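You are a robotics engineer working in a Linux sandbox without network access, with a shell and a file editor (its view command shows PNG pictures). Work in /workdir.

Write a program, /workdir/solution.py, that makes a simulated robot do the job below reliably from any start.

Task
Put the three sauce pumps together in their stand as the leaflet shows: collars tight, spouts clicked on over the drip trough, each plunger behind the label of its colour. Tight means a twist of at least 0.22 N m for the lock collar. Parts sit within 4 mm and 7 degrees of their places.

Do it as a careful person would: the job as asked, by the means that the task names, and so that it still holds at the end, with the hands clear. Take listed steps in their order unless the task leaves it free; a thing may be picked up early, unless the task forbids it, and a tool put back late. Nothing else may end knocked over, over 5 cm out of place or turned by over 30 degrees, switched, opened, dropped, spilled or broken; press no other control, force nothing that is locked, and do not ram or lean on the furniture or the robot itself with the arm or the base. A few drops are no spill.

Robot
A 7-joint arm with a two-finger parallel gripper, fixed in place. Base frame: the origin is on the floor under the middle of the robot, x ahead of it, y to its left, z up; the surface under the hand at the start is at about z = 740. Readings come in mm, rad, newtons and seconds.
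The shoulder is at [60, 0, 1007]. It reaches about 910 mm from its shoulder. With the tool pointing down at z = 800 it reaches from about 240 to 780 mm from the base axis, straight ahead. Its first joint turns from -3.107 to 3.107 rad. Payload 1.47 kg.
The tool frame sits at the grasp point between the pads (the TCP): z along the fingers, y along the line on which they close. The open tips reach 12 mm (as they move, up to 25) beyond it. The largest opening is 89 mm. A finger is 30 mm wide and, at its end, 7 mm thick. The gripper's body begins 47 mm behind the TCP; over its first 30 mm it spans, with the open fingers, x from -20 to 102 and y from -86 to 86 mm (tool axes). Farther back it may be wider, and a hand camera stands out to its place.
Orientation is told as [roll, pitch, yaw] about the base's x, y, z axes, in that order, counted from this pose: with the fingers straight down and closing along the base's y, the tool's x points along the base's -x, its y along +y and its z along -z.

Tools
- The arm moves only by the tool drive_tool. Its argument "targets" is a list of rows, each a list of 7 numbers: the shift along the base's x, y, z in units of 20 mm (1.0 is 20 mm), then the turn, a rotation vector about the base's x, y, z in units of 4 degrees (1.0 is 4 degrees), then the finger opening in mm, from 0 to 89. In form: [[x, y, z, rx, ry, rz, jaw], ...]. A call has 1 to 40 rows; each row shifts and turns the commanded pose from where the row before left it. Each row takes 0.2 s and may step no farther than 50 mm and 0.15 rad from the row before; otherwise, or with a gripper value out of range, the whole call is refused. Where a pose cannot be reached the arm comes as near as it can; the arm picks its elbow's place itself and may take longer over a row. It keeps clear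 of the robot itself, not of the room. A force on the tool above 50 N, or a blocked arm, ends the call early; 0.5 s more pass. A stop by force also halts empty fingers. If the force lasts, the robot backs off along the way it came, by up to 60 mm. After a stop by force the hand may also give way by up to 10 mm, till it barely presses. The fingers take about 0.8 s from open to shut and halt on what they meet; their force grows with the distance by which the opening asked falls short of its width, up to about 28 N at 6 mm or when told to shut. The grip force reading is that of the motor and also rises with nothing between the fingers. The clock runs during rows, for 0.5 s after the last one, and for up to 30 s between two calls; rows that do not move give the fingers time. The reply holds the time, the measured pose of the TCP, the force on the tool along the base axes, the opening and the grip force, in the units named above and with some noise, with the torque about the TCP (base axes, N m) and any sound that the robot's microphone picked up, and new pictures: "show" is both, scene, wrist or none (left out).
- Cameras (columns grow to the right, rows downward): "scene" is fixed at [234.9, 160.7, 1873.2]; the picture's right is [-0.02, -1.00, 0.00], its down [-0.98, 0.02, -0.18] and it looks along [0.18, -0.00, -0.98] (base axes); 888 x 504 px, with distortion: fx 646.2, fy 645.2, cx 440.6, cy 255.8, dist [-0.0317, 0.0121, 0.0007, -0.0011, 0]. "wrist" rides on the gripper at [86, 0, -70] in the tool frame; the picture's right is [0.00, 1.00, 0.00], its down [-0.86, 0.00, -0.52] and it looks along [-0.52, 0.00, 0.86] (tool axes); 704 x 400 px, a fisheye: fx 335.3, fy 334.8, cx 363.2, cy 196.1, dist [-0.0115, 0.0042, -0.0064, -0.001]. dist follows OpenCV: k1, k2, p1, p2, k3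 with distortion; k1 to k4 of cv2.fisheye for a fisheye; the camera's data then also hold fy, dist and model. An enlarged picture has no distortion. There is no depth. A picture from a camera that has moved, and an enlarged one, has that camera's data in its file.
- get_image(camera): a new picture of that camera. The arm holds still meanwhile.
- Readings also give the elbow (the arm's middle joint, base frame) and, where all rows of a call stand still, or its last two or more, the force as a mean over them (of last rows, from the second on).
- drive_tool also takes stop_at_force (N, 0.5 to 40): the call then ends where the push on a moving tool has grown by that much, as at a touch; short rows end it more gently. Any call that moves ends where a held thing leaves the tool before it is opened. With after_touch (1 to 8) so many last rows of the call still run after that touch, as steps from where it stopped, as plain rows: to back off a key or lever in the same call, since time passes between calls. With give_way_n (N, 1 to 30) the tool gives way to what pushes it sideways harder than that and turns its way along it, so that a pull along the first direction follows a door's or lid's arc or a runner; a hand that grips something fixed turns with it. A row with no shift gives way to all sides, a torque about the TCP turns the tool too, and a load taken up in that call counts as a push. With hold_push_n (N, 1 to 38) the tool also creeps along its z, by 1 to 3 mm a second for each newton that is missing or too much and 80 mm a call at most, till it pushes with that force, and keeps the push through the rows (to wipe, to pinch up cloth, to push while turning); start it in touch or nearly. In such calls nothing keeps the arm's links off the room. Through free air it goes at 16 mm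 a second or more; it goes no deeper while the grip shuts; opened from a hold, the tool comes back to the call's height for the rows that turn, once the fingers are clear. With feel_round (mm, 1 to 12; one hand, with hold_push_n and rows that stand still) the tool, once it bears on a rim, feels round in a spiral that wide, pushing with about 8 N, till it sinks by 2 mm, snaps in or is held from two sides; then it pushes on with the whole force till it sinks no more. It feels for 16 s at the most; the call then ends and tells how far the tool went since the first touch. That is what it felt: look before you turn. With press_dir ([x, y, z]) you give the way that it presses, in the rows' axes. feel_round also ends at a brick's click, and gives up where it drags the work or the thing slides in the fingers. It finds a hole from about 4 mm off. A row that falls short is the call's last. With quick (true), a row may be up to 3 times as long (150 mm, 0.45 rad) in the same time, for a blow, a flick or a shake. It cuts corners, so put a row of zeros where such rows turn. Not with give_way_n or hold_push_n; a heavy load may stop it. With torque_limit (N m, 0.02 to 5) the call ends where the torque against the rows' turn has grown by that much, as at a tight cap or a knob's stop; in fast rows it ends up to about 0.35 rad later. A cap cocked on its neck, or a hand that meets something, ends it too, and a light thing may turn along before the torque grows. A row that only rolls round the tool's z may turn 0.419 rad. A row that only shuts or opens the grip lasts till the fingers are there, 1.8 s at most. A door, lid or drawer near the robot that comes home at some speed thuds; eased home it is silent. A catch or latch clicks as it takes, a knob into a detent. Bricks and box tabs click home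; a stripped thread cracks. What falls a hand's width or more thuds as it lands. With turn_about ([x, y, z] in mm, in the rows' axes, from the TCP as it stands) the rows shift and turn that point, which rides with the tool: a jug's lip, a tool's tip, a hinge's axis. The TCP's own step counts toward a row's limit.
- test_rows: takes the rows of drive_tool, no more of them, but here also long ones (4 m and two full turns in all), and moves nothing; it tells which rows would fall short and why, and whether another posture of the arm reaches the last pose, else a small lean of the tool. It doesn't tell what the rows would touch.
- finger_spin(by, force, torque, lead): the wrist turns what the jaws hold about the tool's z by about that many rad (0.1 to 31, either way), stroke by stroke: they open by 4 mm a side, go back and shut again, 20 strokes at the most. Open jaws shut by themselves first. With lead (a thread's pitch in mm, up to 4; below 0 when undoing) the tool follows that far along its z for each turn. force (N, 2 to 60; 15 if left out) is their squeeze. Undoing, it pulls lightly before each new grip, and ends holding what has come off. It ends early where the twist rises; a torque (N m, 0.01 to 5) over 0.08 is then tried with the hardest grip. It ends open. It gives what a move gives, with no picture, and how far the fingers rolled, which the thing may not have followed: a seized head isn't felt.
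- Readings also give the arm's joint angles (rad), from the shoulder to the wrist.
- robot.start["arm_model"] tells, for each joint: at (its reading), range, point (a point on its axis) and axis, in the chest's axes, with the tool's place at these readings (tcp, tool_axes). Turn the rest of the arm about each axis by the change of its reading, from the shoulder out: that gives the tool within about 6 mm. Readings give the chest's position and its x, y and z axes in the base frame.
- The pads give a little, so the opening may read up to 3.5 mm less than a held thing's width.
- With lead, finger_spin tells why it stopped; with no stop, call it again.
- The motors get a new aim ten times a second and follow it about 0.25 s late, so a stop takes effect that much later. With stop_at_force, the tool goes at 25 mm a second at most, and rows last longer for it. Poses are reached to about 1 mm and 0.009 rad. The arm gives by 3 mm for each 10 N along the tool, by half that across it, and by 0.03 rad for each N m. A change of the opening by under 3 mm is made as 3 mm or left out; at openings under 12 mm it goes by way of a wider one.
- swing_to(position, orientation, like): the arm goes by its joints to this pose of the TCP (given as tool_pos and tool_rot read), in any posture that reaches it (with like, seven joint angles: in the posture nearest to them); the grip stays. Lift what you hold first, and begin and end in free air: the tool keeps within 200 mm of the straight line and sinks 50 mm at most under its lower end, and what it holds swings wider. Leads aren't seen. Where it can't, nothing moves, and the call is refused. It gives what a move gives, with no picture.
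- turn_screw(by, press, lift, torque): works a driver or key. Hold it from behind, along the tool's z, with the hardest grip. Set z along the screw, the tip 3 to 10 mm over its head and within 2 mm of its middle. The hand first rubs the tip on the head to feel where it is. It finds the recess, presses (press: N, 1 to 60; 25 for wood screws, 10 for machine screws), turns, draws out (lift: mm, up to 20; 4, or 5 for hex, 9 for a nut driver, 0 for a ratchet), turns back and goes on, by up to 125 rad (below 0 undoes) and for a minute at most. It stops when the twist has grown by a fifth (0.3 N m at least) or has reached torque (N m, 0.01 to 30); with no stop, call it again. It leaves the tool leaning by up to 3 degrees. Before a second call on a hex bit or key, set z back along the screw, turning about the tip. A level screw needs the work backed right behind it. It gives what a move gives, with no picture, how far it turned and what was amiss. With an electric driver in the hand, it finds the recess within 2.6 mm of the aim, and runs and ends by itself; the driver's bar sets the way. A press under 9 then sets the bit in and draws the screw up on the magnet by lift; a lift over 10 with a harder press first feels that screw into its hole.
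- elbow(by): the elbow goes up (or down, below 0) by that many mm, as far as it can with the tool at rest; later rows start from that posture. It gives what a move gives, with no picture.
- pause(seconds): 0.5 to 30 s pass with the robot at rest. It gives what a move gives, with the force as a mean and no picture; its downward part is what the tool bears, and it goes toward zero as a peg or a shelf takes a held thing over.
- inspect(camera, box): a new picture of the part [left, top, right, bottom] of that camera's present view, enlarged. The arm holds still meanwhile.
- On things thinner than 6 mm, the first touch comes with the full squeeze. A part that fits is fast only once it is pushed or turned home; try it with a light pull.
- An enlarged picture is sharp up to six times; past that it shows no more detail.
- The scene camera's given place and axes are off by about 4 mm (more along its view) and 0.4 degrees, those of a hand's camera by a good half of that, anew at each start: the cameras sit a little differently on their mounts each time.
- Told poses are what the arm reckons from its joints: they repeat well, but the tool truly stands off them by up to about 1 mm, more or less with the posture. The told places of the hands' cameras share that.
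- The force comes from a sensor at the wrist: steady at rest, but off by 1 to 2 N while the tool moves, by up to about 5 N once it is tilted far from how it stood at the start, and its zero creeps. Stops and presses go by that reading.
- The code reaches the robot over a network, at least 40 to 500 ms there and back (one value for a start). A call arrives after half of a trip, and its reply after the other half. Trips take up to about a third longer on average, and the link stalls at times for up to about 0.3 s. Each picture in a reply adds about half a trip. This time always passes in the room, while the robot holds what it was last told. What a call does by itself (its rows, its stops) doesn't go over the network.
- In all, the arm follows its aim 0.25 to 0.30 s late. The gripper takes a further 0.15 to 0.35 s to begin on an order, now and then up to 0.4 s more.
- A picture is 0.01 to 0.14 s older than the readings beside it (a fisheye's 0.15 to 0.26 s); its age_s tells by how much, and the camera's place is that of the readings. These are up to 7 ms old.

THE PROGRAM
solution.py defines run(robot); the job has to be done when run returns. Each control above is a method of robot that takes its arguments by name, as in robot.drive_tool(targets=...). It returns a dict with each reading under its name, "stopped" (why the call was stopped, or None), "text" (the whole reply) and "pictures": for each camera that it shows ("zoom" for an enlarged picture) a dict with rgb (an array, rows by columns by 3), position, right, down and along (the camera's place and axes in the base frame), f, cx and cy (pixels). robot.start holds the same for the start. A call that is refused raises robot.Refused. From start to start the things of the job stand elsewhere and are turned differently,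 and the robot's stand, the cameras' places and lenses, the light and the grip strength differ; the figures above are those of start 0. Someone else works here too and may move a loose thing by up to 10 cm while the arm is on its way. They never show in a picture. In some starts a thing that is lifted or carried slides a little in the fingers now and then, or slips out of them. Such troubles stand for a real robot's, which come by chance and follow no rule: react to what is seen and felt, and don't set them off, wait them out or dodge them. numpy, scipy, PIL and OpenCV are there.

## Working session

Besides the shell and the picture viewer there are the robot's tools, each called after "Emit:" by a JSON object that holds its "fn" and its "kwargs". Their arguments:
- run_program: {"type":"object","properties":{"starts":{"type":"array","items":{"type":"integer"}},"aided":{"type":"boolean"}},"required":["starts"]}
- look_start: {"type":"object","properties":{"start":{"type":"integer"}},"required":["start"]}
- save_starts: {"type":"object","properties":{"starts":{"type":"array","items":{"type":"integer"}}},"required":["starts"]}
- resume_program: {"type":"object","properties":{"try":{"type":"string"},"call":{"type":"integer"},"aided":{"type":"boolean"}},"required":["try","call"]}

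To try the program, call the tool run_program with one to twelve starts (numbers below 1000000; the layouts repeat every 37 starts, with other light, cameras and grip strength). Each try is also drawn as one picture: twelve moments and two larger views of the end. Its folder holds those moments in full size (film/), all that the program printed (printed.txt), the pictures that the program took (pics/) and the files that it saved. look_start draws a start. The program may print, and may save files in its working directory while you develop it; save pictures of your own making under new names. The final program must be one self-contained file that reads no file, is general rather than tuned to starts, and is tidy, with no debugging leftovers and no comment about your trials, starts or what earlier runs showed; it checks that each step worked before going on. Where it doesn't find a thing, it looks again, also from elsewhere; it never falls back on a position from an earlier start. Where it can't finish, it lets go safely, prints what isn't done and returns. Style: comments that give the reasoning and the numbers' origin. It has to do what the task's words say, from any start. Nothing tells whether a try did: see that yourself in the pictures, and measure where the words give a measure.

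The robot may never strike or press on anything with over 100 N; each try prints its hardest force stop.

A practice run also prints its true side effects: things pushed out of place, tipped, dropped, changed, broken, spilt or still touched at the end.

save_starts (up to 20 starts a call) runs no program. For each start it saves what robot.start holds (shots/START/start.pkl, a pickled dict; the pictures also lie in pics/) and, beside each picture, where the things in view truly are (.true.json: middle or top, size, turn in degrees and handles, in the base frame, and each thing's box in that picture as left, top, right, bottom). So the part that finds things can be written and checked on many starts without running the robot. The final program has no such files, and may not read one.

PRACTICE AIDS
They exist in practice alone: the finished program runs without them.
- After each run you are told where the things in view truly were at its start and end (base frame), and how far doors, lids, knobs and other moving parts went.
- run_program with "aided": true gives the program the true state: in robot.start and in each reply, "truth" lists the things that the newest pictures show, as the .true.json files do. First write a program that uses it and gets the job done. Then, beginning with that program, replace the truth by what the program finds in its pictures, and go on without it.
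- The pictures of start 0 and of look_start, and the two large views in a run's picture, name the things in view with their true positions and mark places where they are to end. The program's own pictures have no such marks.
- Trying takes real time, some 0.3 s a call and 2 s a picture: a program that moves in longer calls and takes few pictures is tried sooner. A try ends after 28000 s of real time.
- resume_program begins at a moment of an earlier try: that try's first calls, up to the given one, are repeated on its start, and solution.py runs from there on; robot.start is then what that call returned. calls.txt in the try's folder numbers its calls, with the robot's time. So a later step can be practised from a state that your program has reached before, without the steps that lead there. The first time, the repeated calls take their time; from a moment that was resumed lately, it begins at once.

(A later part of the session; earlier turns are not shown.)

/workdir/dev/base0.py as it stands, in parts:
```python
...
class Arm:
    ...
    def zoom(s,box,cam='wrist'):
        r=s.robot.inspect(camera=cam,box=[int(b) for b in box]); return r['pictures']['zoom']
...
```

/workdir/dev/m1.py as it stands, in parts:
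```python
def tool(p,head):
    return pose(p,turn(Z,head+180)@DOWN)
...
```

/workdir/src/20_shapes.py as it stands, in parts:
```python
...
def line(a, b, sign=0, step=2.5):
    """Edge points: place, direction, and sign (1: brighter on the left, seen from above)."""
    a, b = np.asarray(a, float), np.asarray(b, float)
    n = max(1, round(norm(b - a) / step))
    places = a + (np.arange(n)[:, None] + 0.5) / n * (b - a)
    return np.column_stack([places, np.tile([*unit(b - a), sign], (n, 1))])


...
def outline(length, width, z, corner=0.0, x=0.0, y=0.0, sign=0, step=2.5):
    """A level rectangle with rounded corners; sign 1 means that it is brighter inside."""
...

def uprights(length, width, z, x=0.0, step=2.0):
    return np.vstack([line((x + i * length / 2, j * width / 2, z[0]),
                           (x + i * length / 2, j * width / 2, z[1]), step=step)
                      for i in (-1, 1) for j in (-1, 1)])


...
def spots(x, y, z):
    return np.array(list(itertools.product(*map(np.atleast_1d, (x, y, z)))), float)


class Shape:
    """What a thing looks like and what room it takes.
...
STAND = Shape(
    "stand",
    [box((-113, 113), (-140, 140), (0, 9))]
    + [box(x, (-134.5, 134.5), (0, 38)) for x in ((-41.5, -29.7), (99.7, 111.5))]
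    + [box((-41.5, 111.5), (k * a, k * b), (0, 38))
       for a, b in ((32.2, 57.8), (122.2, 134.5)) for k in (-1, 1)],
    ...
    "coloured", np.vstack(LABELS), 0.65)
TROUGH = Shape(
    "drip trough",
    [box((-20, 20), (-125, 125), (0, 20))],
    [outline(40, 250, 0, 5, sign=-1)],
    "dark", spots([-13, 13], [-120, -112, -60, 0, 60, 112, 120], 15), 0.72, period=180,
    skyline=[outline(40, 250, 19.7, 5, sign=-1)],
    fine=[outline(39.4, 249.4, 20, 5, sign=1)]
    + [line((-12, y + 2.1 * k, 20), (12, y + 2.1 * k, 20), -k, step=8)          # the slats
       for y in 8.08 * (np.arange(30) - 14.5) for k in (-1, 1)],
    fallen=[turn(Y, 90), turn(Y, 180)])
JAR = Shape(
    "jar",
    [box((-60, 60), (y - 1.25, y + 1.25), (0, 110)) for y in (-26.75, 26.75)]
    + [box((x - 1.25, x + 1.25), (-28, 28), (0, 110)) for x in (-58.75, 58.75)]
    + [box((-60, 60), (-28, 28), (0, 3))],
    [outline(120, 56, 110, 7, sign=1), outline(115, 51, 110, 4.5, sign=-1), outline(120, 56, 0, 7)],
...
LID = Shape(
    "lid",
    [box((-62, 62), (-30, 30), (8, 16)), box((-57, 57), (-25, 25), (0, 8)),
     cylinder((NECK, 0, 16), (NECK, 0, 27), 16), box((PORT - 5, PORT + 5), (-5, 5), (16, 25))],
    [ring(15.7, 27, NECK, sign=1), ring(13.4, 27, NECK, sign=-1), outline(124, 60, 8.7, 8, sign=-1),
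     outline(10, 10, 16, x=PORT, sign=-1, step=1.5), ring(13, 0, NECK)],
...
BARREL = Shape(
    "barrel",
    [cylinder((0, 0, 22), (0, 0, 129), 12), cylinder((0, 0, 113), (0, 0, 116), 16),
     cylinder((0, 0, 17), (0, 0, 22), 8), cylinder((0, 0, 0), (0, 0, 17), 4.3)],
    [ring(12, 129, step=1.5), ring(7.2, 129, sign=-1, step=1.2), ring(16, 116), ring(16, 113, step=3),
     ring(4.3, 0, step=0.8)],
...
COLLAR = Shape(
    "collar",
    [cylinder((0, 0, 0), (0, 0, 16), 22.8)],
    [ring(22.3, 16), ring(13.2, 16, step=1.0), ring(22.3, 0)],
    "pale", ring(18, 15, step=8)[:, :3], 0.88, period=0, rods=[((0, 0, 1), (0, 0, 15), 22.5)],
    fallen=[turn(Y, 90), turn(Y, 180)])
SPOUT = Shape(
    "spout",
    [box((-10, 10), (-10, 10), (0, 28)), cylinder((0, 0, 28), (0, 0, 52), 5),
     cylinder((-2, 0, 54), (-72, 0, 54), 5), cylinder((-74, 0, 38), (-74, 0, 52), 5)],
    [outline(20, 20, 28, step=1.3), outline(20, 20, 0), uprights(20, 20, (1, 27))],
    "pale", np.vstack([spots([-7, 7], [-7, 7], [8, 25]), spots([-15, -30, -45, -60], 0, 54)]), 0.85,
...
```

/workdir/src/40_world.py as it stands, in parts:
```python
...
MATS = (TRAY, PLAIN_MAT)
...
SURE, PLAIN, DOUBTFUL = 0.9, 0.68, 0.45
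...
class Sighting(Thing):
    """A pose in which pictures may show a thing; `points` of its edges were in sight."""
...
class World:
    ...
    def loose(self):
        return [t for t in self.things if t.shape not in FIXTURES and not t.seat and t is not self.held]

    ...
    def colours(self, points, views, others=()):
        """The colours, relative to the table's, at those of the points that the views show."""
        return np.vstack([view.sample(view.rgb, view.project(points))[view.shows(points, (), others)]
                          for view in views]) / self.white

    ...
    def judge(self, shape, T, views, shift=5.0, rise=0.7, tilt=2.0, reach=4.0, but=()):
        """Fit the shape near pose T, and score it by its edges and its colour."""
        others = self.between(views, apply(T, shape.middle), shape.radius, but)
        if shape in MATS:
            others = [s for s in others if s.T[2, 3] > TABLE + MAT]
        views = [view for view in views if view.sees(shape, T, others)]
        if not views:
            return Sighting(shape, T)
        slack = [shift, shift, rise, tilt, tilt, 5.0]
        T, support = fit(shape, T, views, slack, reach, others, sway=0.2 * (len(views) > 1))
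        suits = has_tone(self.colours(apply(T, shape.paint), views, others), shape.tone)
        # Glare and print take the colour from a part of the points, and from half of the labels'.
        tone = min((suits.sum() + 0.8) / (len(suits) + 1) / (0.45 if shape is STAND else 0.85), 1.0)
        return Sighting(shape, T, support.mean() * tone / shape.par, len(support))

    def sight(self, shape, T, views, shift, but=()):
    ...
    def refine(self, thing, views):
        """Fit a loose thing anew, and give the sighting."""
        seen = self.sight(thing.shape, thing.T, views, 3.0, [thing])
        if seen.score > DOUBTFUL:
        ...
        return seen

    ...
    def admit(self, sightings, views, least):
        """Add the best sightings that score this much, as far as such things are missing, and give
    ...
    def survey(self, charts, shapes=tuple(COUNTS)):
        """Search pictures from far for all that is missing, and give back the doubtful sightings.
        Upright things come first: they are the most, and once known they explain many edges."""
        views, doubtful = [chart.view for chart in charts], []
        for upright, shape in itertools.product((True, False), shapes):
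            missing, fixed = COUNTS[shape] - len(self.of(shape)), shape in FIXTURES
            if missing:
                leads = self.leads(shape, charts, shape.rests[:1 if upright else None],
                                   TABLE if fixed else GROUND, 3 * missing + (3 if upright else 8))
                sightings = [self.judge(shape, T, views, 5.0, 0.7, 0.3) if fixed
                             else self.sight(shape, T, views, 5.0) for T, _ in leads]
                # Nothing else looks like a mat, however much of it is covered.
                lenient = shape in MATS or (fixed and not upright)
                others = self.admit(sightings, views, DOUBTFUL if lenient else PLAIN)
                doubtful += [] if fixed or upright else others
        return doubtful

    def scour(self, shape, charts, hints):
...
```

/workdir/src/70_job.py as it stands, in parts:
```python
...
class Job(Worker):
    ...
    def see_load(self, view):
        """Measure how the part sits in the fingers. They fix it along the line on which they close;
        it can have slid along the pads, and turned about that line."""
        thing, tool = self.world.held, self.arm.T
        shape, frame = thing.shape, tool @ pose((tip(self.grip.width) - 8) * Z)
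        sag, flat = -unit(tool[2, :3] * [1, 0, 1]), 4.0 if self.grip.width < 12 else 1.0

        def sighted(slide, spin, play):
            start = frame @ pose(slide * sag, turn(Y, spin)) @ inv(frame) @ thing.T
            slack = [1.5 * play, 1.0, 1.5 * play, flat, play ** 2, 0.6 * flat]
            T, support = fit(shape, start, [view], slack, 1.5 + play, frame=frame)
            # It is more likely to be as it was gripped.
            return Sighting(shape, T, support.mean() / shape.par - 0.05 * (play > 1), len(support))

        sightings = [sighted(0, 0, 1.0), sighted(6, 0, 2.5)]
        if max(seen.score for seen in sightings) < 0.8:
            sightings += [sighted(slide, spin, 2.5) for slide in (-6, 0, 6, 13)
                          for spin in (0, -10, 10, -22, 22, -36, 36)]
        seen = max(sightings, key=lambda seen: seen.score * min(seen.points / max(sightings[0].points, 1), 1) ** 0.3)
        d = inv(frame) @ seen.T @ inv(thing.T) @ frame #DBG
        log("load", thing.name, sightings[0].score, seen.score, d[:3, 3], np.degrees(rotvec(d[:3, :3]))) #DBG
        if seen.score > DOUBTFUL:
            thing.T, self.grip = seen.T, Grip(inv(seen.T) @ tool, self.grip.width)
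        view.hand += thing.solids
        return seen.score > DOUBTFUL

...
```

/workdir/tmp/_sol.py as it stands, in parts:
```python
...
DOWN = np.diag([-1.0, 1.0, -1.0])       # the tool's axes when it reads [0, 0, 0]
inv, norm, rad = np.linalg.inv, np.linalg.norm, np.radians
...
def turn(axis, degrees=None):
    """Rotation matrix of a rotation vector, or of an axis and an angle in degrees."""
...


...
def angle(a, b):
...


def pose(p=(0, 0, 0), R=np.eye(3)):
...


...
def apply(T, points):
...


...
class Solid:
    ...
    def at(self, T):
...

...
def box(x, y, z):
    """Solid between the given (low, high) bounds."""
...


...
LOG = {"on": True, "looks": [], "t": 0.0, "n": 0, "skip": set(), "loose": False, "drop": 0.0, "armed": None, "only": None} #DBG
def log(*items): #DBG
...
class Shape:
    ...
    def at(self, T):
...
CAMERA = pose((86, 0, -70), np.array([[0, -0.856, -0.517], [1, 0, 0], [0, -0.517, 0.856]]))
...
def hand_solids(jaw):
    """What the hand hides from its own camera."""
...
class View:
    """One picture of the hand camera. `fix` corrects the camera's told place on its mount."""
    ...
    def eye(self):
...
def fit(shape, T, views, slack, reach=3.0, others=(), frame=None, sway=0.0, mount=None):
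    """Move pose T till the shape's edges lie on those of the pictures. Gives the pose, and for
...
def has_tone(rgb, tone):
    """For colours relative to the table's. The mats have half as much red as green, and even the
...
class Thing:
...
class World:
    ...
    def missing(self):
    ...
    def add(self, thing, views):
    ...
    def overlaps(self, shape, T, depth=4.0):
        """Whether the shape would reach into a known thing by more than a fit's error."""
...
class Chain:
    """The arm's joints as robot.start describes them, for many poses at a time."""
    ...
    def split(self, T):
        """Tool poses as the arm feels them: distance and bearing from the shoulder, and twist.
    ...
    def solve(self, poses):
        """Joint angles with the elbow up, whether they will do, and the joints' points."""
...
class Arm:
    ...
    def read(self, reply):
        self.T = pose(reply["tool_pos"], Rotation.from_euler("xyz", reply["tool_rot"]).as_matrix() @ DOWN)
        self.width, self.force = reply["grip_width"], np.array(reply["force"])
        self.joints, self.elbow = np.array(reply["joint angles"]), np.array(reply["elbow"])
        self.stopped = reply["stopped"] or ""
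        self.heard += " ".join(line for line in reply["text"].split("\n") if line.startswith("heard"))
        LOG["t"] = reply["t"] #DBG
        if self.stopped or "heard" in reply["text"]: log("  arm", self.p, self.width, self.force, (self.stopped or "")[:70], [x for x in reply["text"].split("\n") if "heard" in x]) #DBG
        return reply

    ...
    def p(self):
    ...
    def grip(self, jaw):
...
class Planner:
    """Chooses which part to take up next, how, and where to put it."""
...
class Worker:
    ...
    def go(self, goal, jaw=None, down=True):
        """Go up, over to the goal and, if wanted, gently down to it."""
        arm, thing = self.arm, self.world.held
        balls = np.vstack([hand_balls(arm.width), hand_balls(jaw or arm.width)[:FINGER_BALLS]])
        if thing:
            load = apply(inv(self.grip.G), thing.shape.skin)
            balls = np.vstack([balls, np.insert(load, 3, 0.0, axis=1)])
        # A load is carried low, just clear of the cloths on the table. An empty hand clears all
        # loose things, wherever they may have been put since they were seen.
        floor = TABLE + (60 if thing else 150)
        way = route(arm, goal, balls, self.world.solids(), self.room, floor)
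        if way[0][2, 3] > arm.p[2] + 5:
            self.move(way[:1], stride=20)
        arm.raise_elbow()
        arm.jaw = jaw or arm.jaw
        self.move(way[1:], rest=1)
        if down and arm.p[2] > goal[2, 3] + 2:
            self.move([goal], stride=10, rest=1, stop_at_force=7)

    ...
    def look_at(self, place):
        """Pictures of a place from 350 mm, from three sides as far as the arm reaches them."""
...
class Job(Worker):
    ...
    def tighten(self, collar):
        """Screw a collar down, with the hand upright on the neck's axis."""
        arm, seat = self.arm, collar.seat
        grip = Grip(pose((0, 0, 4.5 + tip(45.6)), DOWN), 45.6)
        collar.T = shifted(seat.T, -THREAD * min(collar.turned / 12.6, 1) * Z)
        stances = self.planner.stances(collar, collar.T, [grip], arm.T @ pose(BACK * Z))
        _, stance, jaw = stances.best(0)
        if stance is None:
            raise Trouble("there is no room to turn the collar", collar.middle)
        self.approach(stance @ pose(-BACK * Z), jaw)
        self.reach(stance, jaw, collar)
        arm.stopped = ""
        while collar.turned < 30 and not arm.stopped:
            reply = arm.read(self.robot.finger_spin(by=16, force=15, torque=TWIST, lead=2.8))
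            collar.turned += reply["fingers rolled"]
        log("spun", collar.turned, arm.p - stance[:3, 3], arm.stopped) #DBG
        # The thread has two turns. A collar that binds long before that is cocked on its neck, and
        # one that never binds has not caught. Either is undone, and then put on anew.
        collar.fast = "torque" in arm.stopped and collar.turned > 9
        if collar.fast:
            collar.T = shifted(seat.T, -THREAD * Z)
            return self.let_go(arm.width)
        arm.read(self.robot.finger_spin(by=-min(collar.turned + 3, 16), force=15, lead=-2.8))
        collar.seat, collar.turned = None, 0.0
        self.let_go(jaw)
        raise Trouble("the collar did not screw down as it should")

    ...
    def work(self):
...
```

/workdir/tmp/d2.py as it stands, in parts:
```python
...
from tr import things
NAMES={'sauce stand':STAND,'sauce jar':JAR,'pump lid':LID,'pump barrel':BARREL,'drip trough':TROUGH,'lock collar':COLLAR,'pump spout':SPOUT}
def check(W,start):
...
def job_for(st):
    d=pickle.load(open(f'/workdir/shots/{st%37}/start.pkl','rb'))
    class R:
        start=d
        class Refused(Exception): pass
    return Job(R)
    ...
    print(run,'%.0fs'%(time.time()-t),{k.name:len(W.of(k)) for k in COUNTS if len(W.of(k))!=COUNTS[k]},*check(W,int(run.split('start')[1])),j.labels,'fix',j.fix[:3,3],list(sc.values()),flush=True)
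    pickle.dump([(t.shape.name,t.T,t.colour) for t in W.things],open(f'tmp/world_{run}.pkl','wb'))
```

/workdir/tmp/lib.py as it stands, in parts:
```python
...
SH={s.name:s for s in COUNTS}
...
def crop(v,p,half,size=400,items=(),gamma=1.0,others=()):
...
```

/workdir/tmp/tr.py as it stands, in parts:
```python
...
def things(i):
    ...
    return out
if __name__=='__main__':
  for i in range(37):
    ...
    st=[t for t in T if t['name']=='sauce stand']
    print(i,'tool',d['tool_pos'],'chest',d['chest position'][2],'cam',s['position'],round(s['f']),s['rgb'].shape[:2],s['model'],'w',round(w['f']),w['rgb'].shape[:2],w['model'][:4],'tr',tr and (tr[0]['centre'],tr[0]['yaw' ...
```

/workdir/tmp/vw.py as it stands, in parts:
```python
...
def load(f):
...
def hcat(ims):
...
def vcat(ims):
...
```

```bash
cd /workdir; python3 - <<'EOF'
import re
def sub(f,a,b,n=1):
    s=open(f).read(); assert s.count(a)>=1,(f,a); s=s.replace(a,b) if n==0 else s.replace(a,b,n); open(f,'w').write(s)
sub('src/20_shapes.py','''TROUGH = Shape(
    "drip trough",
    [box((-20, 20), (-125, 125), (0, 20))],
    [outline(40, 250, 0, 5, sign=-1)],
    "dark", spots([-13, 13], [-120, -112, -60, 0, 60, 112, 120], 15), 0.72, period=180,
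    skyline=[outline(40, 250, 19.7, 5, sign=-1)],
    fine=[outline(39.4, 249.4, 20, 5, sign=1)]
    + [line((-12, y + 2.1 * k, 20), (12, y + 2.1 * k, 20), -k, step=8)          # the slats
       for y in 8.08 * (np.arange(30) - 14.5) for k in (-1, 1)],
''','''SLAT = 8.08                             # between the slats of the trough's grate
TROUGH = Shape(
    "drip trough",
    [box((-20, 20), (-125, 125), (0, 20))],
    [slim_outline(40, 250, 0, -1)],
    "dark", spots([-13, 13], [-120, -112, -60, 0, 60, 112, 120], 15), 0.72, period=180,
    skyline=[slim_outline(40, 250, 19.7, -1)],
    fine=[slim_outline(39.4, 249.4, 20, 1)]
    + [line((-12, y + 2.1 * k, 20), (12, y + 2.1 * k, 20), -k, step=12)
       for y in SLAT * (np.arange(30) - 14.5) for k in (-1, 1)],
''')
sub('src/20_shapes.py','''def uprights(''','''def slim_outline(length, width, z, sign):
    """The outline of something long in y, with more points on its ends: only they place it in y."""
    sides, ends = (outline(length, width, z, 5, sign=sign, step=step) for step in (4.0, 1.3))
    return np.vstack([sides[np.abs(sides[:, 3]) < 0.1], ends[np.abs(ends[:, 3]) > 0.1]])


def uprights(''')
sub('src/40_world.py','''        slack = [shift, shift, rise, tilt, tilt, 5.0]
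        T, support = fit(shape, T, views, slack, reach, others, sway=0.2 * (len(views) > 1))
        suits = has_tone(self.colours(apply(T, shape.paint), views, others), shape.tone)
        # Glare and print take the colour from a part of the points, and from half of the labels'.
        tone = min((suits.sum() + 0.8) / (len(suits) + 1) / (0.45 if shape is STAND else 0.85), 1.0)
        return Sighting(shape, T, support.mean() * tone / shape.par, len(support))
''','''
        def fitted(T):
            slack = [shift, shift, rise, tilt, tilt, 5.0]
            T, support = fit(shape, T, views, slack, reach, others, sway=0.2 * (len(views) > 1))
            suits = has_tone(self.colours(apply(T, shape.paint), views, others), shape.tone)
            # Glare and print take the colour from some points, and from half of the labels'.
            tone = (suits.sum() + 0.8) / (len(suits) + 1) / (0.45 if shape is STAND else 0.85)
            return Sighting(shape, T, support.mean() * min(tone, 1.0) / shape.par, len(support))

        best = first = fitted(T)
        # The trough's sides and slats suit just as well when it is a few slats further along.
        for k in (-1, 1, -2, 2, -3, 3, -4, 4) if shape is TROUGH and first.score > 0.4 else ():
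            seen = fitted(first.T @ pose(k * SLAT * Y))
            best = seen if seen.worth > 1.04 * best.worth else best
        return best
''')
sub('src/40_world.py','''                # Nothing else looks like a mat, however much of it is covered.
                lenient = shape in MATS or (fixed and not upright)
                others = self.admit(sightings, views, DOUBTFUL if lenient else PLAIN)
                doubtful += [] if fixed or upright else others
        return doubtful
''','''                # Nothing else looks like a mat, however much of it is covered. A fallen part shows
                # few edges and much else looks like it, so it has to be seen from near.
                lenient = shape in MATS or (fixed and not upright)
                fallen = [seen for seen in sightings if seen.T[2, 2] < 0.9]
                others = self.admit([seen for seen in sightings if seen not in fallen], views,
                                    DOUBTFUL if lenient else PLAIN)
                doubtful += [] if fixed or upright else others + self.admit(fallen, views, np.inf)
        for thing in self.loose():          # a mat that is found late changes what stands on it
            if thing not in known:
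                self.refine(thing, views)
        return doubtful
''')
sub('src/40_world.py','''        views, doubtful = [chart.view for chart in charts], []
        for upright''','''        views, known, doubtful = [chart.view for chart in charts], list(self.things), []
        for upright''')
sub('src/70_job.py','''        def sighted(slide, spin, play):
            start = frame @ pose(slide * sag, turn(Y, spin)) @ inv(frame) @ thing.T
''','''        def sighted(slide, spin, play):
            start = frame @ pose(slide, turn(Y, spin)) @ inv(frame) @ thing.T
''')
sub('src/70_job.py','''        sightings = [sighted(0, 0, 1.0), sighted(6, 0, 2.5)]
        if max(seen.score for seen in sightings) < 0.8:
            sightings += [sighted(slide, spin, 2.5) for slide in (-6, 0, 6, 13)
''','''        sightings = [sighted(0 * sag, 0, 1.0)] + [sighted(d, 0, 2.5) for d in (6 * sag, -7 * X, 7 * X)]
        if max(seen.score for seen in sightings) < 0.8:
            sightings += [sighted(slide * sag, spin, 2.5) for slide in (-6, 0, 6, 13)
''')
EOF
sed -i 's/print(run,.%.0fs.%(time.time()-t),/print(run,"%.0fs"%(time.time()-t),[(l.name,l.middle.round().tolist(),round(float(l.score),2),round(float(l.worth),1)) for l in sorted(j.leads,key=lambda l:-l.worth) if l.shape in W.missing()][:4],/' tmp/d2.py
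(python3 tmp/d2.py 012_start1 012_start16 012_start19 012_start22 012_start3 012_start4 > tmp/o1.txt 2>&1 &  python3 tmp/d2.py 013_start37 013_start40 013_start41 013_start56 013_start59 013_start83 > tmp/o2.txt 2>&1; wait); cat tmp/o1.txt tmp/o2.txt
```

```text
012_start1 41s [] {} ['jar [2. 5. 0.] 0'] [-0.51  0.73  0.07] ['red', 'yellow', 'brown'] fix [-0.51 -0.96 -0.06] [1.29, 1.27, 0.74, 1.17, 1.04, 0.79, 1.07, 1.3, 0.98, 0.88, 1.03, 0.75]
012_start16 45s [('barrel', [776.0, 330.0, 753.0], 1.0, 15.4), ('barrel', [736.0, 10.0, 754.0], 0.61, 8.5), ('barrel', [683.0, -43.0, 752.0], 0.52, 6.9), ('barrel', [816.0, 25.0, 754.0], 0.53, 6.2)] {'barrel': 2} ['barrel [  3. -77.  50.] 0', 'drip trough [ 1. -4. -1.] 0'] [-0.52 -1.53  0.31] ['red', 'yellow', 'brown'] fix [-2.98 -1.48 -1.32] [1.24, 1.09, 0.86, 0.97, 1.01, 1.04, 0.89, 1.23, 1.03, 0.88, 1.05, 0.76]
012_start19 47s [('barrel', [676.0, 310.0, 753.0], 0.9, 16.6), ('barrel', [802.0, 308.0, 754.0], 0.98, 15.1), ('barrel', [579.0, -144.0, 756.0], 0.64, 9.9), ('barrel', [208.0, 558.0, 761.0], 0.77, 9.7)] {'barrel': 1} ['lid [-1.  1.  6.] -0', 'barrel [-79. -56.  59.] 0', 'barrel [-205.  -53.   59.] 0'] [-1.35  1.21  0.12] ['red', 'yellow', 'brown'] fix [ 1.93 -1.27 -3.64] [1.23, 1.12, 0.92, 1.02, 1.01, 0.89, 1.22, 1.05, 0.96, 1.02, 0.8, 1.2]
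012_start22 48s [('jar', [138.0, 754.0, 803.0], 0.78, 9.3), ('jar', [306.0, 459.0, 794.0], 0.9, 9.2), ('jar', [139.0, 754.0, 803.0], 0.66, 8.9), ('jar', [766.0, -22.0, 795.0], 0.69, 7.2)] {'jar': 2} ['jar [   9. -140.    1.] 0', 'lid [-1.  2.  6.] 0'] [-0.96  1.45  0.03] ['red', 'yellow', 'brown'] fix [-1.77 -2.76  2.91] [1.3, 1.17, 0.73, 0.96, 1.01, 1.08, 0.92, 1.01, 0.98, 0.88, 0.99, 0.8]
012_start3 48s [('plunger', [426.0, 243.0, 752.0], 0.71, 5.0), ('plunger', [109.0, 891.0, 756.0], 0.51, 3.8), ('plunger', [130.0, 933.0, 752.0], 0.48, 3.4), ('plunger', [490.0, 283.0, 759.0], 0.51, 2.7)] {'plunger': 2} ['lid [1. 2. 7.] 0', 'red plunger MISSING', 'drip trough [-3.  4. -1.] 0'] [-0.51  1.81  0.11] ['red', 'yellow', 'brown'] fix [-1.8  -1.6  -0.08] [1.22, 1.07, 1.12, 1.09, 1.01, 0.85, 1.05, 0.97, 0.86, 1.01, 0.75, 1.58]
012_start4 38s [] {} ['lid [ 1. -1.  6.] -0', 'yellow plunger [ 1. -1.  6.] 0', 'drip trough [  60. -136.   -7.] 0'] [ 0.96 -1.18  0.  ] ['red', 'yellow', 'brown'] fix [ 0.64 -1.03  6.55] [0.95, 1.19, 0.72, 0.91, 1.2, 1.07, 0.76, 0.91, 0.9, 0.85, 0.99, 0.74]
013_start37 46s [] {} ['lid [-1. -2.  7.] 0', 'spout [-0. -2.  5.] 1'] [-0.95 -1.44  0.13] ['red', 'yellow', 'brown'] fix [-1.67 -0.51  3.54] [1.12, 1.01, 0.95, 1.07, 1.17, 0.94, 0.8, 1.06, 1.03, 0.83, 0.96, 0.7]
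013_start40 33s [('plunger', [426.0, 241.0, 751.0], 0.7, 6.5), ('plunger', [492.0, 282.0, 760.0], 0.48, 3.6), ('plunger', [114.0, 874.0, 753.0], 0.45, 2.1), ('plunger', [107.0, 911.0, 752.0], 0.42, 1.6)] {'plunger': 2} ['red plunger MISSING', 'drip trough [-6.  1. 10.] 0'] [-1.65  1.23  0.34] ['red', 'yellow', 'brown'] fix [ 1.96 -0.12  3.26] [1.12, 0.99, 1.05, 1.16, 0.84, 0.73, 0.91, 0.86, 0.76, 0.94, 0.73, 1.47]
013_start41 50s [] {} ['drip trough [-0. -5. -0.] 0'] [-0.58 -2.17 -0.25] ['red', 'yellow', 'brown'] fix [-0.35  2.67  0.09] [1.27, 1.22, 0.77, 0.89, 1.05, 0.95, 1.06, 1.04, 0.95, 1.04, 0.69, 0.46]
013_start56 35s [('barrel', [678.0, 308.0, 753.0], 1.01, 18.3), ('barrel', [804.0, 306.0, 754.0], 0.93, 13.9), ('barrel', [238.0, 544.0, 762.0], 0.72, 8.6), ('barrel', [694.0, -27.0, 754.0], 0.46, 3.7)] {'barrel': 1} ['barrel [-78. -58.  59.] 0', 'barrel [-204.  -55.   59.] 0', 'drip trough [-15. -14.   7.] 0'] [ 0.15 -1.49  0.44] ['red', 'yellow', 'brown'] fix [ 0.37 -1.86  0.44] [1.23, 0.94, 0.91, 1.12, 0.96, 0.91, 1.06, 0.96, 0.93, 1.01, 0.74, 1.63]
013_start59 29s [] {} ['jar [3. 6. 2.] 0', 'jar [-3.  2. -1.] 0'] [-1.26  1.69  0.15] ['red', 'yellow', 'brown'] fix [0.89 0.31 6.81] [1.15, 1.03, 0.62, 1.17, 1.04, 0.76, 0.93, 1.07, 0.96, 0.87, 1.01, 0.73]
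013_start83 49s [] {} [] [-0.61 -1.68  0.09] ['red', 'yellow', 'brown'] fix [-2.41 -0.13  3.38] [1.24, 0.99, 0.56, 1.1, 1.1, 1.17, 0.97, 0.86, 1.01, 0.95, 0.89, 0.77]
```

```bash
cd /workdir; cat > tmp/d3.py <<'EOF'
from d2 import *
def far(run):
    fs=sorted(glob.glob(f'/workdir/runs/{run}/pics/*zoom.png'),key=lambda f:int(os.path.basename(f).split('_')[0])); V=[]
    for f in fs[:11]:
        v=View(load(f),np.eye(4)); v.tool=v.told@inv(CAMERA); v.jaw=89; v.hand=[s.at(v.tool) for s in hand_solids(89)]; V.append(v)
    return [v for v in V if v.tool[2,3]>1180]
rows=[]
for run,name in [('012_start4','drip trough'),('013_start40','drip trough'),('013_start56','drip trough'),('012_start19','lid'),('012_start4','lid')]:
    Wd=pickle.load(open(f'tmp/world_{run}.pkl','rb')); V=far(run); st=int(run.split('start')[1])
    tr=[t for t in things(st%37) if name in t['name']]
    c=[(T,min(tr,key=lambda t:norm(apply(T,SH[name].middle)-t['centre']))) for n,T,_ in Wd if n==name]
    T,t=max(c,key=lambda c:abs(apply(c[0],SH[name].middle)-c[1]['centre'])[2]+norm(apply(c[0],SH[name].middle)-c[1]['centre'])/100)
    print(run,t['centre'],t['foot_top_z'],T[:3,3],angle(T[:3,2],Z))
    V=sorted(V,key=lambda v:norm((v.eye-t['centre'])[:2]))[:2]
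    rows.append(vcat([crop(v,t['centre'],200 if name!='lid' else 120,300,[(SH[n],T) for n,T,_ in Wd if n in (name,'mat','tray')]) for v in V]))
cv2.imwrite('tmp/a.png',hcat(rows))
EOF
python3 tmp/d3.py
```

```text
012_start4 [716.0, 105.0, 758.0] [748.0, 768.0] [775.88 -30.43 740.99] 2.481609675706062
013_start40 [610.0, 69.0, 758.0] [748.0, 768.0] [605.78  68.08 758.26] 12.206064964004632
013_start56 [610.0, 69.0, 758.0] [748.0, 768.0] [596.7   53.49 754.8 ] 10.595804647955832
012_start19 [47.0, 506.0, 761.0] [748.0, 775.0] [ 46.45 507.71 753.66] 1.134654293993467
012_start4 [93.0, 621.0, 761.0] [748.0, 775.0] [ 93.58 621.11 753.92] 4.359099683098412
```

View /workdir/tmp/a.png

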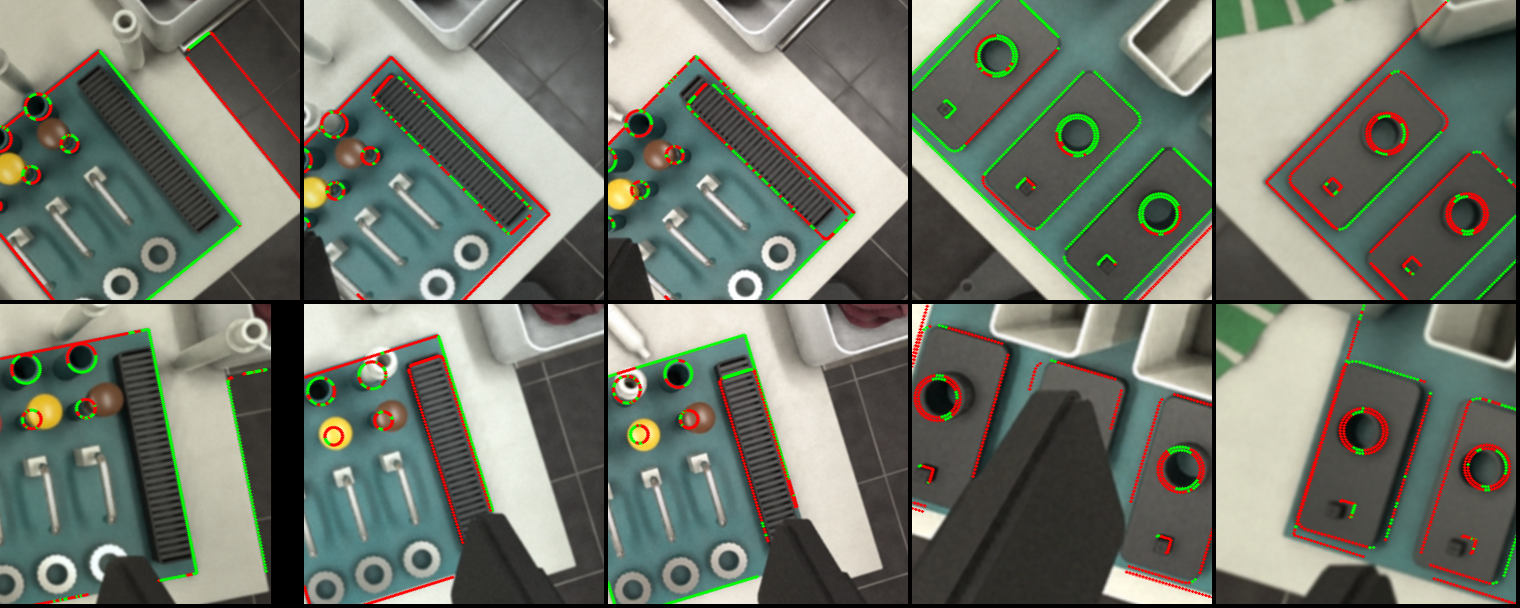

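```bash
cd /workdir; (python3 tmp/d2.py 012_start4 | grep -E "trough|found (mat|lid)" > tmp/o1.txt &  python3 tmp/d2.py 013_start56 | grep -E "trough" > tmp/o2.txt; wait); cut -c1-170 tmp/o1.txt tmp/o2.txt
```

```text
[0 p0] found mat [209.3, 609.6, 744.7] 0.28 0.72
[0 p0] found lid [218.4, 496.0, 762.4] 0.02 0.86
[0 p0] found lid [157.1, 557.9, 762.8] 0.37 0.84
[0 p0] found lid [94.2, 620.3, 767.4] 4.4 0.76
[0 p0]    lead drip trough [776.0, -30.8, 750.1] 2.39 134.84 0.91 13.95 False True
[0 p0]    lead drip trough [724.0, 110.6, 757.6] 0.24 134.92 0.92 9.87 False True
[0 p0]    lead drip trough [715.8, 101.2, 757.5] 0.03 135.0 0.91 9.69 False True
[0 p0]    lead drip trough [163.6, 363.8, 749.8] 0.09 44.88 0.66 7.83 False True
[0 p0] found drip trough [776.0, -30.8, 750.1] 2.39 0.91
012_start4 39s [] {} ['lid [ 1. -1.  6.] -0', 'yellow plunger [ 1. -1.  6.] 0', 'drip trough [  60. -136.   -7.] 0'] [ 0.96 -1.18  0.  ] ['red', 'yellow', 'brown'] fix [ 
[0 p0]    lead drip trough [595.9, 53.8, 763.0] 7.14 135.12 1.06 13.4 False True
[0 p0]    lead drip trough [506.3, -35.9, 759.4] 3.96 135.07 0.94 9.31 False True
[0 p0]    lead drip trough [605.2, 57.9, 757.7] 0.02 135.1 0.92 8.97 False True
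[0 p0]    lead drip trough [602.1, 60.9, 757.4] 0.12 134.96 0.88 8.32 False True
[0 p0]    lead drip trough [599.3, -128.4, 750.2] 0.04 131.69 0.35 1.0 False True
[0 p0]    lead drip trough [654.3, -77.8, 749.3] 0.32 132.24 0.31 0.25 False True
[0 p0] found drip trough [595.9, 53.8, 763.0] 7.14 1.06
013_start56 35s [('barrel', [678.0, 308.0, 753.0], 1.01, 18.3), ('barrel', [804.0, 306.0, 754.0], 0.93, 13.9), ('barrel', [238.0, 544.0, 762.0], 0.72, 8.6), ('barrel', [6
```

```bash
cd /workdir; python3 - <<'EOF'
def sub(f,a,b,n=1):
    s=open(f).read(); assert s.count(a)>=1,(f,a); s=s.replace(a,b) if n==0 else s.replace(a,b,n); open(f,'w').write(s)
sub('src/20_shapes.py','''    [slim_outline(40, 250, 0, -1)],
''','''    [slim_outline(40, 250, 0, -1)] + [line((-12, y + 2.1 * k, 20), (12, y + 2.1 * k, 20), -k, step=12)
                                      for y in SLAT * (np.arange(30) - 14.5) for k in (-1, 1)],
''')
sub('src/20_shapes.py','''    fine=[slim_outline(39.4, 249.4, 20, 1)]
    + [line((-12, y + 2.1 * k, 20), (12, y + 2.1 * k, 20), -k, step=12)
       for y in SLAT * (np.arange(30) - 14.5) for k in (-1, 1)],
''','''    fine=[slim_outline(39.4, 249.4, 20, 1)],
''')
EOF
cat > tmp/sub.py <<'EOF'
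def sub(f,a,b,n=1):
    import glob
    f=glob.glob(f'/workdir/src/{f}*.py')[0]
    s=open(f).read(); assert s.count(a)>=1,(f,a); s=s.replace(a,b) if n==0 else s.replace(a,b,n); open(f,'w').write(s)
EOF
(for r in 012_start4 013_start40 012_start3; do python3 tmp/d2.py $r | grep -E "trough|^01"; done > tmp/o1.txt &  for r in 013_start56 013_start41 012_start16; do python3 tmp/d2.py $r | grep -E "trough|^01"; done > tmp/o2.txt; wait); cut -c1-110 tmp/o1.txt tmp/o2.txt
```

```text
[0 p0]    lead drip trough [717.8, 102.6, 754.5] 0.66 134.81 1.2 22.51 False True
[0 p0]    lead drip trough [717.7, 102.6, 754.6] 0.67 134.8 1.2 22.47 False True
[0 p0]    lead drip trough [717.9, 102.7, 755.0] 0.64 134.81 1.18 22.15 False True
[0 p0]    lead drip trough [718.1, 102.8, 755.7] 0.58 134.81 1.16 21.65 False True
[0 p0]    lead drip trough [671.0, 57.7, 756.5] 0.98 134.69 0.71 11.08 False True
[0 p0]    lead drip trough [783.9, -22.6, 749.6] 2.75 134.96 0.66 9.52 False True
[0 p0] found drip trough [717.8, 102.6, 754.5] 0.66 1.2
012_start4 43s [] {} ['lid [ 1. -1.  6.] -0', 'yellow plunger [ 1. -1.  6.] 0'] [ 0.96 -1.18  0.18] ['red', 'y
[0 p0]    lead drip trough [607.5, 71.6, 756.1] 0.4 134.95 1.13 17.21 False True
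[0 p0]    lead drip trough [605.6, 61.8, 755.7] 0.34 134.93 0.99 14.08 False True
[0 p0]    lead drip trough [582.5, 39.1, 756.3] 0.32 134.91 0.83 10.59 False True
[0 p0]    lead drip trough [563.7, 23.5, 756.6] 0.29 134.99 0.8 9.54 False True
[0 p0]    lead drip trough [507.4, -33.3, 757.6] 0.06 134.56 0.63 5.54 False True
[0 p0]    lead drip trough [501.6, -39.1, 758.0] 0.27 134.58 0.54 4.02 False True
[0 p0] found drip trough [607.5, 71.6, 756.1] 0.4 1.13
013_start40 34s [('plunger', [426.0, 241.0, 751.0], 0.7, 6.5), ('plunger', [492.0, 282.0, 760.0], 0.48, 3.6), 
[0 p0]    lead drip trough [610.7, 70.1, 756.3] 0.43 134.91 1.21 20.65 False True
[0 p0]    lead drip trough [550.8, 17.1, 756.8] 1.23 135.26 0.67 8.07 False True
[0 p0]    lead drip trough [545.9, 9.9, 756.8] 0.87 137.29 0.55 5.5 False True
[0 p0]    lead drip trough [521.1, -10.7, 757.1] 0.59 133.91 0.52 4.63 False True
[0 p0]    lead drip trough [477.8, -61.3, 758.0] 0.61 135.39 0.4 2.44 False True
[0 p0]    lead drip trough [671.8, -85.7, 750.1] 0.29 130.8 0.3 -0.05 False True
[0 p0] found drip trough [610.7, 70.1, 756.3] 0.43 1.21
012_start3 48s [('plunger', [426.0, 243.0, 752.0], 0.71, 5.0), ('plunger', [109.0, 891.0, 756.0], 0.51, 3.8), 
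[0 p0]    lead drip trough [613.4, 65.3, 756.5] 0.25 134.98 1.15 17.66 False True
[0 p0]    lead drip trough [610.2, 68.5, 756.7] 0.3 134.92 1.13 17.16 False True
[0 p0]    lead drip trough [596.0, 47.9, 755.8] 0.22 134.98 0.99 14.02 False True
[0 p0]    lead drip trough [564.2, 22.5, 756.8] 0.25 135.01 0.83 10.04 False True
[0 p0]    lead drip trough [507.5, -34.2, 757.8] 0.13 135.81 0.64 5.66 False True
[0 p0]    lead drip trough [599.2, -128.5, 750.2] 0.05 131.71 0.27 -0.77 False True
[0 p0] found drip trough [613.4, 65.3, 756.5] 0.25 1.15
013_start56 37s [('barrel', [678.0, 308.0, 753.0], 1.01, 18.3), ('barrel', [804.0, 306.0, 754.0], 0.93, 13.9),
[0 p0]    lead drip trough [716.8, 101.8, 755.8] 1.03 134.66 1.16 21.39 False True
[0 p0]    lead drip trough [717.3, 102.1, 756.6] 0.84 134.72 1.13 20.77 False True
[0 p0]    lead drip trough [671.0, 56.3, 756.6] 1.07 134.58 0.7 10.69 False True
[0 p0]    lead drip trough [659.0, 45.0, 757.1] 1.0 134.61 0.68 10.38 False True
[0 p0]    lead drip trough [647.7, 33.9, 757.0] 0.9 134.65 0.68 10.37 False True
[0 p0]    lead drip trough [754.9, -52.4, 749.2] 0.33 134.88 0.51 6.35 False True
[0 p0] found drip trough [716.8, 101.8, 755.8] 1.03 1.16
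013_start41 49s [] {} [] [-0.58 -2.17 -0.09] ['red', 'yellow', 'brown'] fix [-0.35  2.67  0.09] [1.27, 1.22, 0
[0 p0]    lead drip trough [645.8, 102.5, 756.7] 0.53 134.92 1.23 21.55 False True
[0 p0]    lead drip trough [644.1, 104.1, 756.3] 0.65 134.94 1.17 20.09 False True
[0 p0]    lead drip trough [643.7, 103.8, 755.9] 0.85 134.98 1.16 19.99 False True
[0 p0]    lead drip trough [644.2, 104.4, 756.9] 0.55 134.97 1.16 19.96 False True
[0 p0]    lead drip trough [640.1, 96.2, 755.5] 0.75 134.93 1.1 18.58 False True
[0 p0]    lead drip trough [668.6, 125.0, 756.3] 0.63 134.89 0.88 13.83 False True
[0 p0] found drip trough [645.8, 102.5, 756.7] 0.53 1.23
012_start16 46s [('barrel', [776.0, 330.0, 753.0], 1.0, 15.4), ('barrel', [736.0, 10.0, 754.0], 0.61, 8.5), ('
```

```bash
cd /workdir; sed -i 's/\[-120, -112, -60, 0, 60, 112, 120\], 15), 0.72, period=180,/[-120, -112, -60, 0, 60, 112, 120], 15), 0.84, period=180,/' src/20_shapes.py
cat > tmp/fake.py <<'EOF'
"""dry run: kinematics only, perfect vision on a stored world"""
from lib import *
import time,copy
from tr import things
NAMES={'sauce jar':JAR,'pump lid':LID,'pump barrel':BARREL,'drip trough':TROUGH,'lock collar':COLLAR,'pump spout':SPOUT}
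class Fake:
    class Refused(Exception): pass
    def __init__(s,st):
        s.start=pickle.load(open(f'/workdir/shots/{st%37}/start.pkl','rb')); s.start.pop('truth',None)
        s.chain=Chain(s.start); s.T=pose(s.start['tool_pos'],DOWN); s.w=89.; s.t=0; s.job=None; s.block=None; s.floor=None; s.bad=0; s.minroom=1e3
    def reply(s,stopped=None,**k):
        q,fine,pts=s.chain.solve([s.T])
        return {'t':s.t,'tool_pos':s.T[:3,3].tolist(),'tool_rot':Rotation.from_matrix(s.T[:3,:3]@DOWN).as_euler('xyz').tolist(),'grip_width':s.w,'force':[0,0,0],'joint angles':q[0].tolist(),'elbow':pts[0,3].tolist(),'stopped':stopped,'text':k.pop('text',''),**k}
    def drive_tool(s,targets,**k):
        assert 1<=len(targets)<=40; P=[]; stopped=None; text=''
        for r in targets:
            r=np.array(r); assert norm(r[:3]*20)<=50 and norm(rad(r[3:6]*4))<=.15 and 0<=r[6]<=89,r
            s.T=pose(s.T[:3,3]+r[:3]*20,turn(rad(r[3:6]*4))@s.T[:3,:3]); s.t+=max(.2,norm(r[:3]*20)/25 if 'stop_at_force' in k else 0); P.append(s.T)
            s.w=max(r[6],s.block or 0)
            if s.floor is not None and s.T[2,3]<s.floor and 'stop_at_force' in k: s.T[2,3]=s.floor; stopped='touch'; text='heard: snap'; break
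        q,fine,_=s.chain.solve(P)
        if not fine.all(): s.bad+=1; log('   UNREACH',s.T[:3,3],q[~fine][0])
        s.t+=1; return s.reply(stopped,text=text)
    def elbow(s,by): return s.reply()
    def finger_spin(s,**k): s.t+=60; return s.reply('the twist at the wrist rose to the torque asked for',**{'fingers rolled':12.6})
def world_things(st):
    f=[p for p in glob.glob('/workdir/tmp/world_0*.pkl') if int(p.split('start')[1][:-4])==st][0]
    return pickle.load(open(f,'rb'))
def make(st,items=None):
    R=Fake(st); j=Job(R); R.job=j; W=j.world
    for n,T,c in items or world_things(st):
        t=Thing(SH[n],T); t.colour=c; W.things.append(t)
    j.labels=['red','yellow','brown']; j.planner=Planner(j.arm.chain,W)
    class V:
        hand=[]
    j.look=lambda *a:V()
    W.judge=lambda shape,T,*a,**k:Sighting(shape,T,1.0,100)
    W.refine=lambda thing,views:Sighting(thing.shape,thing.T,1.0,100)
    j.see_load=lambda v:True
    def examine(place): j.look_at(place); return []
    j.examine=examine
    reach=j.reach
    def reach2(stance,jaw,thing): reach(stance,jaw,thing); R.block=j._w
    j.reach=reach2
    rev=j.planner.revise
    def rev2(plan): p=rev(plan); j._w=p.grip.width; return p
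    j.planner.revise=rev2
    lower=j.lower
    def lower2(stance,seat,feel): R.floor=stance[2,3]; return lower(stance,seat,feel)
    j.lower=lower2
    let=j.let_go
    def let2(jaw): R.floor=R.block=None; let(jaw)
    j.let_go=let2
    def search(*a,**k): pass
    j.search=search
    return j
if __name__=='__main__':
    S.LOG['on']=2
    for st in sys.argv[1:]:
        print('=====',st); t=time.time(); j=make(int(st))
        try: j.work(); print('DONE')
        except Stuck as e: print('STUCK',e)
        print('cpu %.0f robot %.0f unreach %d'%(time.time()-t,j.robot.t,j.robot.bad))
EOF
python3 tmp/fake.py 37 2>&1 | grep -vE "refined|gripped|base|lowered|sits|  arm" | cut -c1-190
```

```text
===== 37
[0 p0] plan drip trough [477.8, -284.0, 757.2] final [410.1, 132.6, 748.2] 0.12 cost 4.76 w 40 54.0 lean 0 0 twist 34 74
[36 p0] plan jar [550.5, 350.9, 802.5] final [536.5, 51.8, 748.3] 0.0 cost 1.05 w 56 70.0 lean 0 0 twist -34 -2
[72 p0] plan jar [548.7, 439.4, 802.7] final [529.8, 141.5, 748.3] 0.0 cost 1.09 w 56 70.0 lean 0 0 twist -41 -12
[106 p0] plan jar [618.6, 544.5, 802.4] final [523.0, 231.3, 748.3] 0.0 cost 4.86 w 56 70.0 lean 30 30 twist 47 -23
[141 p0] plan lid [395.6, 523.3, 767.5] final [536.5, 51.8, 850.8] 0.0 cost 4.03 w 60 74.0 lean 3 0 twist -56 -2
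[176 p0] plan lid [400.0, 347.8, 762.6] final [529.8, 141.5, 850.8] 0.0 cost 4.15 w 60 74.0 lean 0 0 twist -44 -12
[206 p0] plan lid [397.9, 435.8, 762.5] final [523.0, 231.3, 850.8] 0.0 cost 4.21 w 60 74.0 lean 0 0 twist -51 -22
[237 p0] plan barrel [600.9, -146.6, 812.6] final [541.0, 232.6, 766.8] 0.0 cost 1.02 w 24 38.0 lean 0 0 twist 0 -6
[273 p0] plan barrel [600.9, -84.6, 812.7] final [547.7, 142.9, 766.8] 0.0 cost 1.02 w 24 38.0 lean 0 0 twist -6 3
[308 p0] plan barrel [640.1, -281.9, 804.0] final [554.4, 53.1, 766.8] 0.0 cost 1.02 w 24 38.0 lean 0 0 twist -4 -2
[345 p0] plan collar [365.6, -208.2, 755.7] final [541.0, 232.6, 876.5] 0.0 cost 2.89 w 45.6 59.6 lean 0 0 twist -11 -6
[443 p0] spun 12.6 [0.0, 0.0, 0.0] the twist at the wrist rose to the torque asked for
[447 p0] plan collar [365.3, -146.0, 755.5] final [547.7, 142.9, 876.5] 0.0 cost 3.36 w 45.6 59.6 lean 0 0 twist -19 3
[545 p0] spun 12.6 [0.0, 0.0, 0.0] the twist at the wrist rose to the torque asked for
[549 p0] plan collar [365.3, -84.1, 755.4] final [554.4, 53.1, 876.5] 0.0 cost 3.53 w 45.6 59.6 lean 15 15 twist 45 -2
[646 p0] spun 12.6 [0.0, 0.0, 0.0] the twist at the wrist rose to the torque asked for
[650 p0] plan spout [458.1, -209.1, 777.4] final [483.2, 228.3, 866.3] 0.0 cost 3.56 w 20 34.0 lean 15 15 twist 28 -25
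[682 p0] plan spout [458.4, -147.9, 777.5] final [489.9, 138.5, 866.3] 0.0 cost 3.83 w 20 34.0 lean 15 15 twist 21 -14
[715 p0] plan spout [458.8, -85.2, 781.3] final [496.6, 48.8, 866.3] 0.0 cost 4.18 w 20 34.0 lean 14 15 twist 14 -2
[746 p0] plan red plunger [547.3, -84.3, 793.7] final [541.0, 232.6, 847.3] 0.0 cost 0.99 w 34 48.0 lean 0 0 twist -5 -7
[779 p0] plan yellow plunger [547.0, -147.0, 794.3] final [547.7, 142.9, 847.3] 0.0 cost 0.98 w 34 48.0 lean 0 0 twist 2 3
[813 p0] plan brown plunger [547.1, -208.8, 793.9] final [554.4, 53.1, 847.3] 0.0 cost 0.98 w 34 48.0 lean 0 0 twist -7 -2
DONE
cpu 38 robot 854 unreach 0
```

```bash
cd /workdir; python3 - <<'EOF'
s=open('tmp/d2.py').read()
s=s.replace("""    pickle.dump([(t.shape""","""    for l in sorted(j.leads,key=lambda l:-l.worth):
        if l.shape in W.missing() and not W.overlaps(l.shape,l.T): W.add(l,V)
    pickle.dump([(t.shape""")
open('tmp/d2.py','w').write(s)
EOF
(python3 tmp/d2.py 012_start1 012_start16 012_start19 012_start22 012_start3 012_start4 > tmp/o1.txt 2>&1 &  python3 tmp/d2.py 013_start37 013_start40 013_start41 013_start56 013_start59 013_start83 > tmp/o2.txt 2>&1; wait); cut -c1-260 tmp/o1.txt tmp/o2.txt | sed 's/\[(.*)\] //'
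```

```text
012_start1 43s [] {} ['jar [2. 5. 0.] 0'] [-0.48  0.73  0.07] ['red', 'yellow', 'brown'] fix [-0.51 -0.96 -0.06] [1.29, 1.27, 0.74, 1.17, 1.04, 0.79, 1.07, 1.1, 0.98, 0.88, 1.03, 0.75]
012_start16 46s {'barrel': 2} ['barrel [  3. -77.  50.] 0'] [-0.52 -1.53  0.3
012_start19 49s {'barrel': 1} ['lid [-1.  1.  6.] -0', 'barrel [-79. -56.
012_start22 48s {'jar': 2} ['jar [   9. -140.    1.] 0', 'lid [-1.  2.  6.] 0'] [-0.91  
012_start3 45s {'plunger': 2} ['lid [1. 2. 7.] 0', 'red plunger MISSING
012_start4 39s [] {} ['lid [ 1. -1.  6.] -0', 'yellow plunger [ 1. -1.  6.] 0'] [ 0.96 -1.18  0.18] ['red', 'yellow', 'brown'] fix [ 0.64 -1.03  6.55] [0.95, 1.19, 0.72, 0.91, 1.2, 1.07, 0.76, 1.03, 0.9, 0.85, 0.99, 0.74]
013_start37 50s [] {} ['lid [-1. -2.  7.] 0', 'spout [-0. -2.  5.] 1'] [-0.95 -1.44  0.13] ['red', 'yellow', 'brown'] fix [-1.67 -0.51  3.54] [1.12, 1.01, 0.95, 1.07, 1.17, 0.94, 0.8, 1.02, 1.03, 0.83, 0.96, 0.7]
013_start40 34s {'plunger': 2} ['red plunger MISSING'] [-1.45  1.38  0.2
013_start41 50s [] {} [] [-0.58 -2.17 -0.09] ['red', 'yellow', 'brown'] fix [-0.35  2.67  0.09] [1.27, 1.22, 0.77, 0.89, 1.05, 0.95, 0.99, 1.04, 0.95, 1.04, 0.69, 0.46]
013_start56 35s {'barrel': 1} ['barrel [-78. -58.  59.] 0', 'barrel [-204
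013_start59 28s [] {} ['jar [3. 6. 2.] 0', 'jar [-3.  2. -1.] 0'] [-1.26  1.49  0.15] ['red', 'yellow', 'brown'] fix [0.89 0.31 6.81] [1.15, 1.03, 0.62, 1.17, 1.04, 0.76, 0.93, 1.01, 0.96, 0.87, 1.01, 0.73]
013_start83 46s [] {} [] [-0.61 -1.68  0.09] ['red', 'yellow', 'brown'] fix [-2.41 -0.13  3.38] [1.24, 0.99, 0.56, 1.1, 1.1, 1.17, 0.97, 0.95, 1.01, 0.95, 0.89, 0.77]
```

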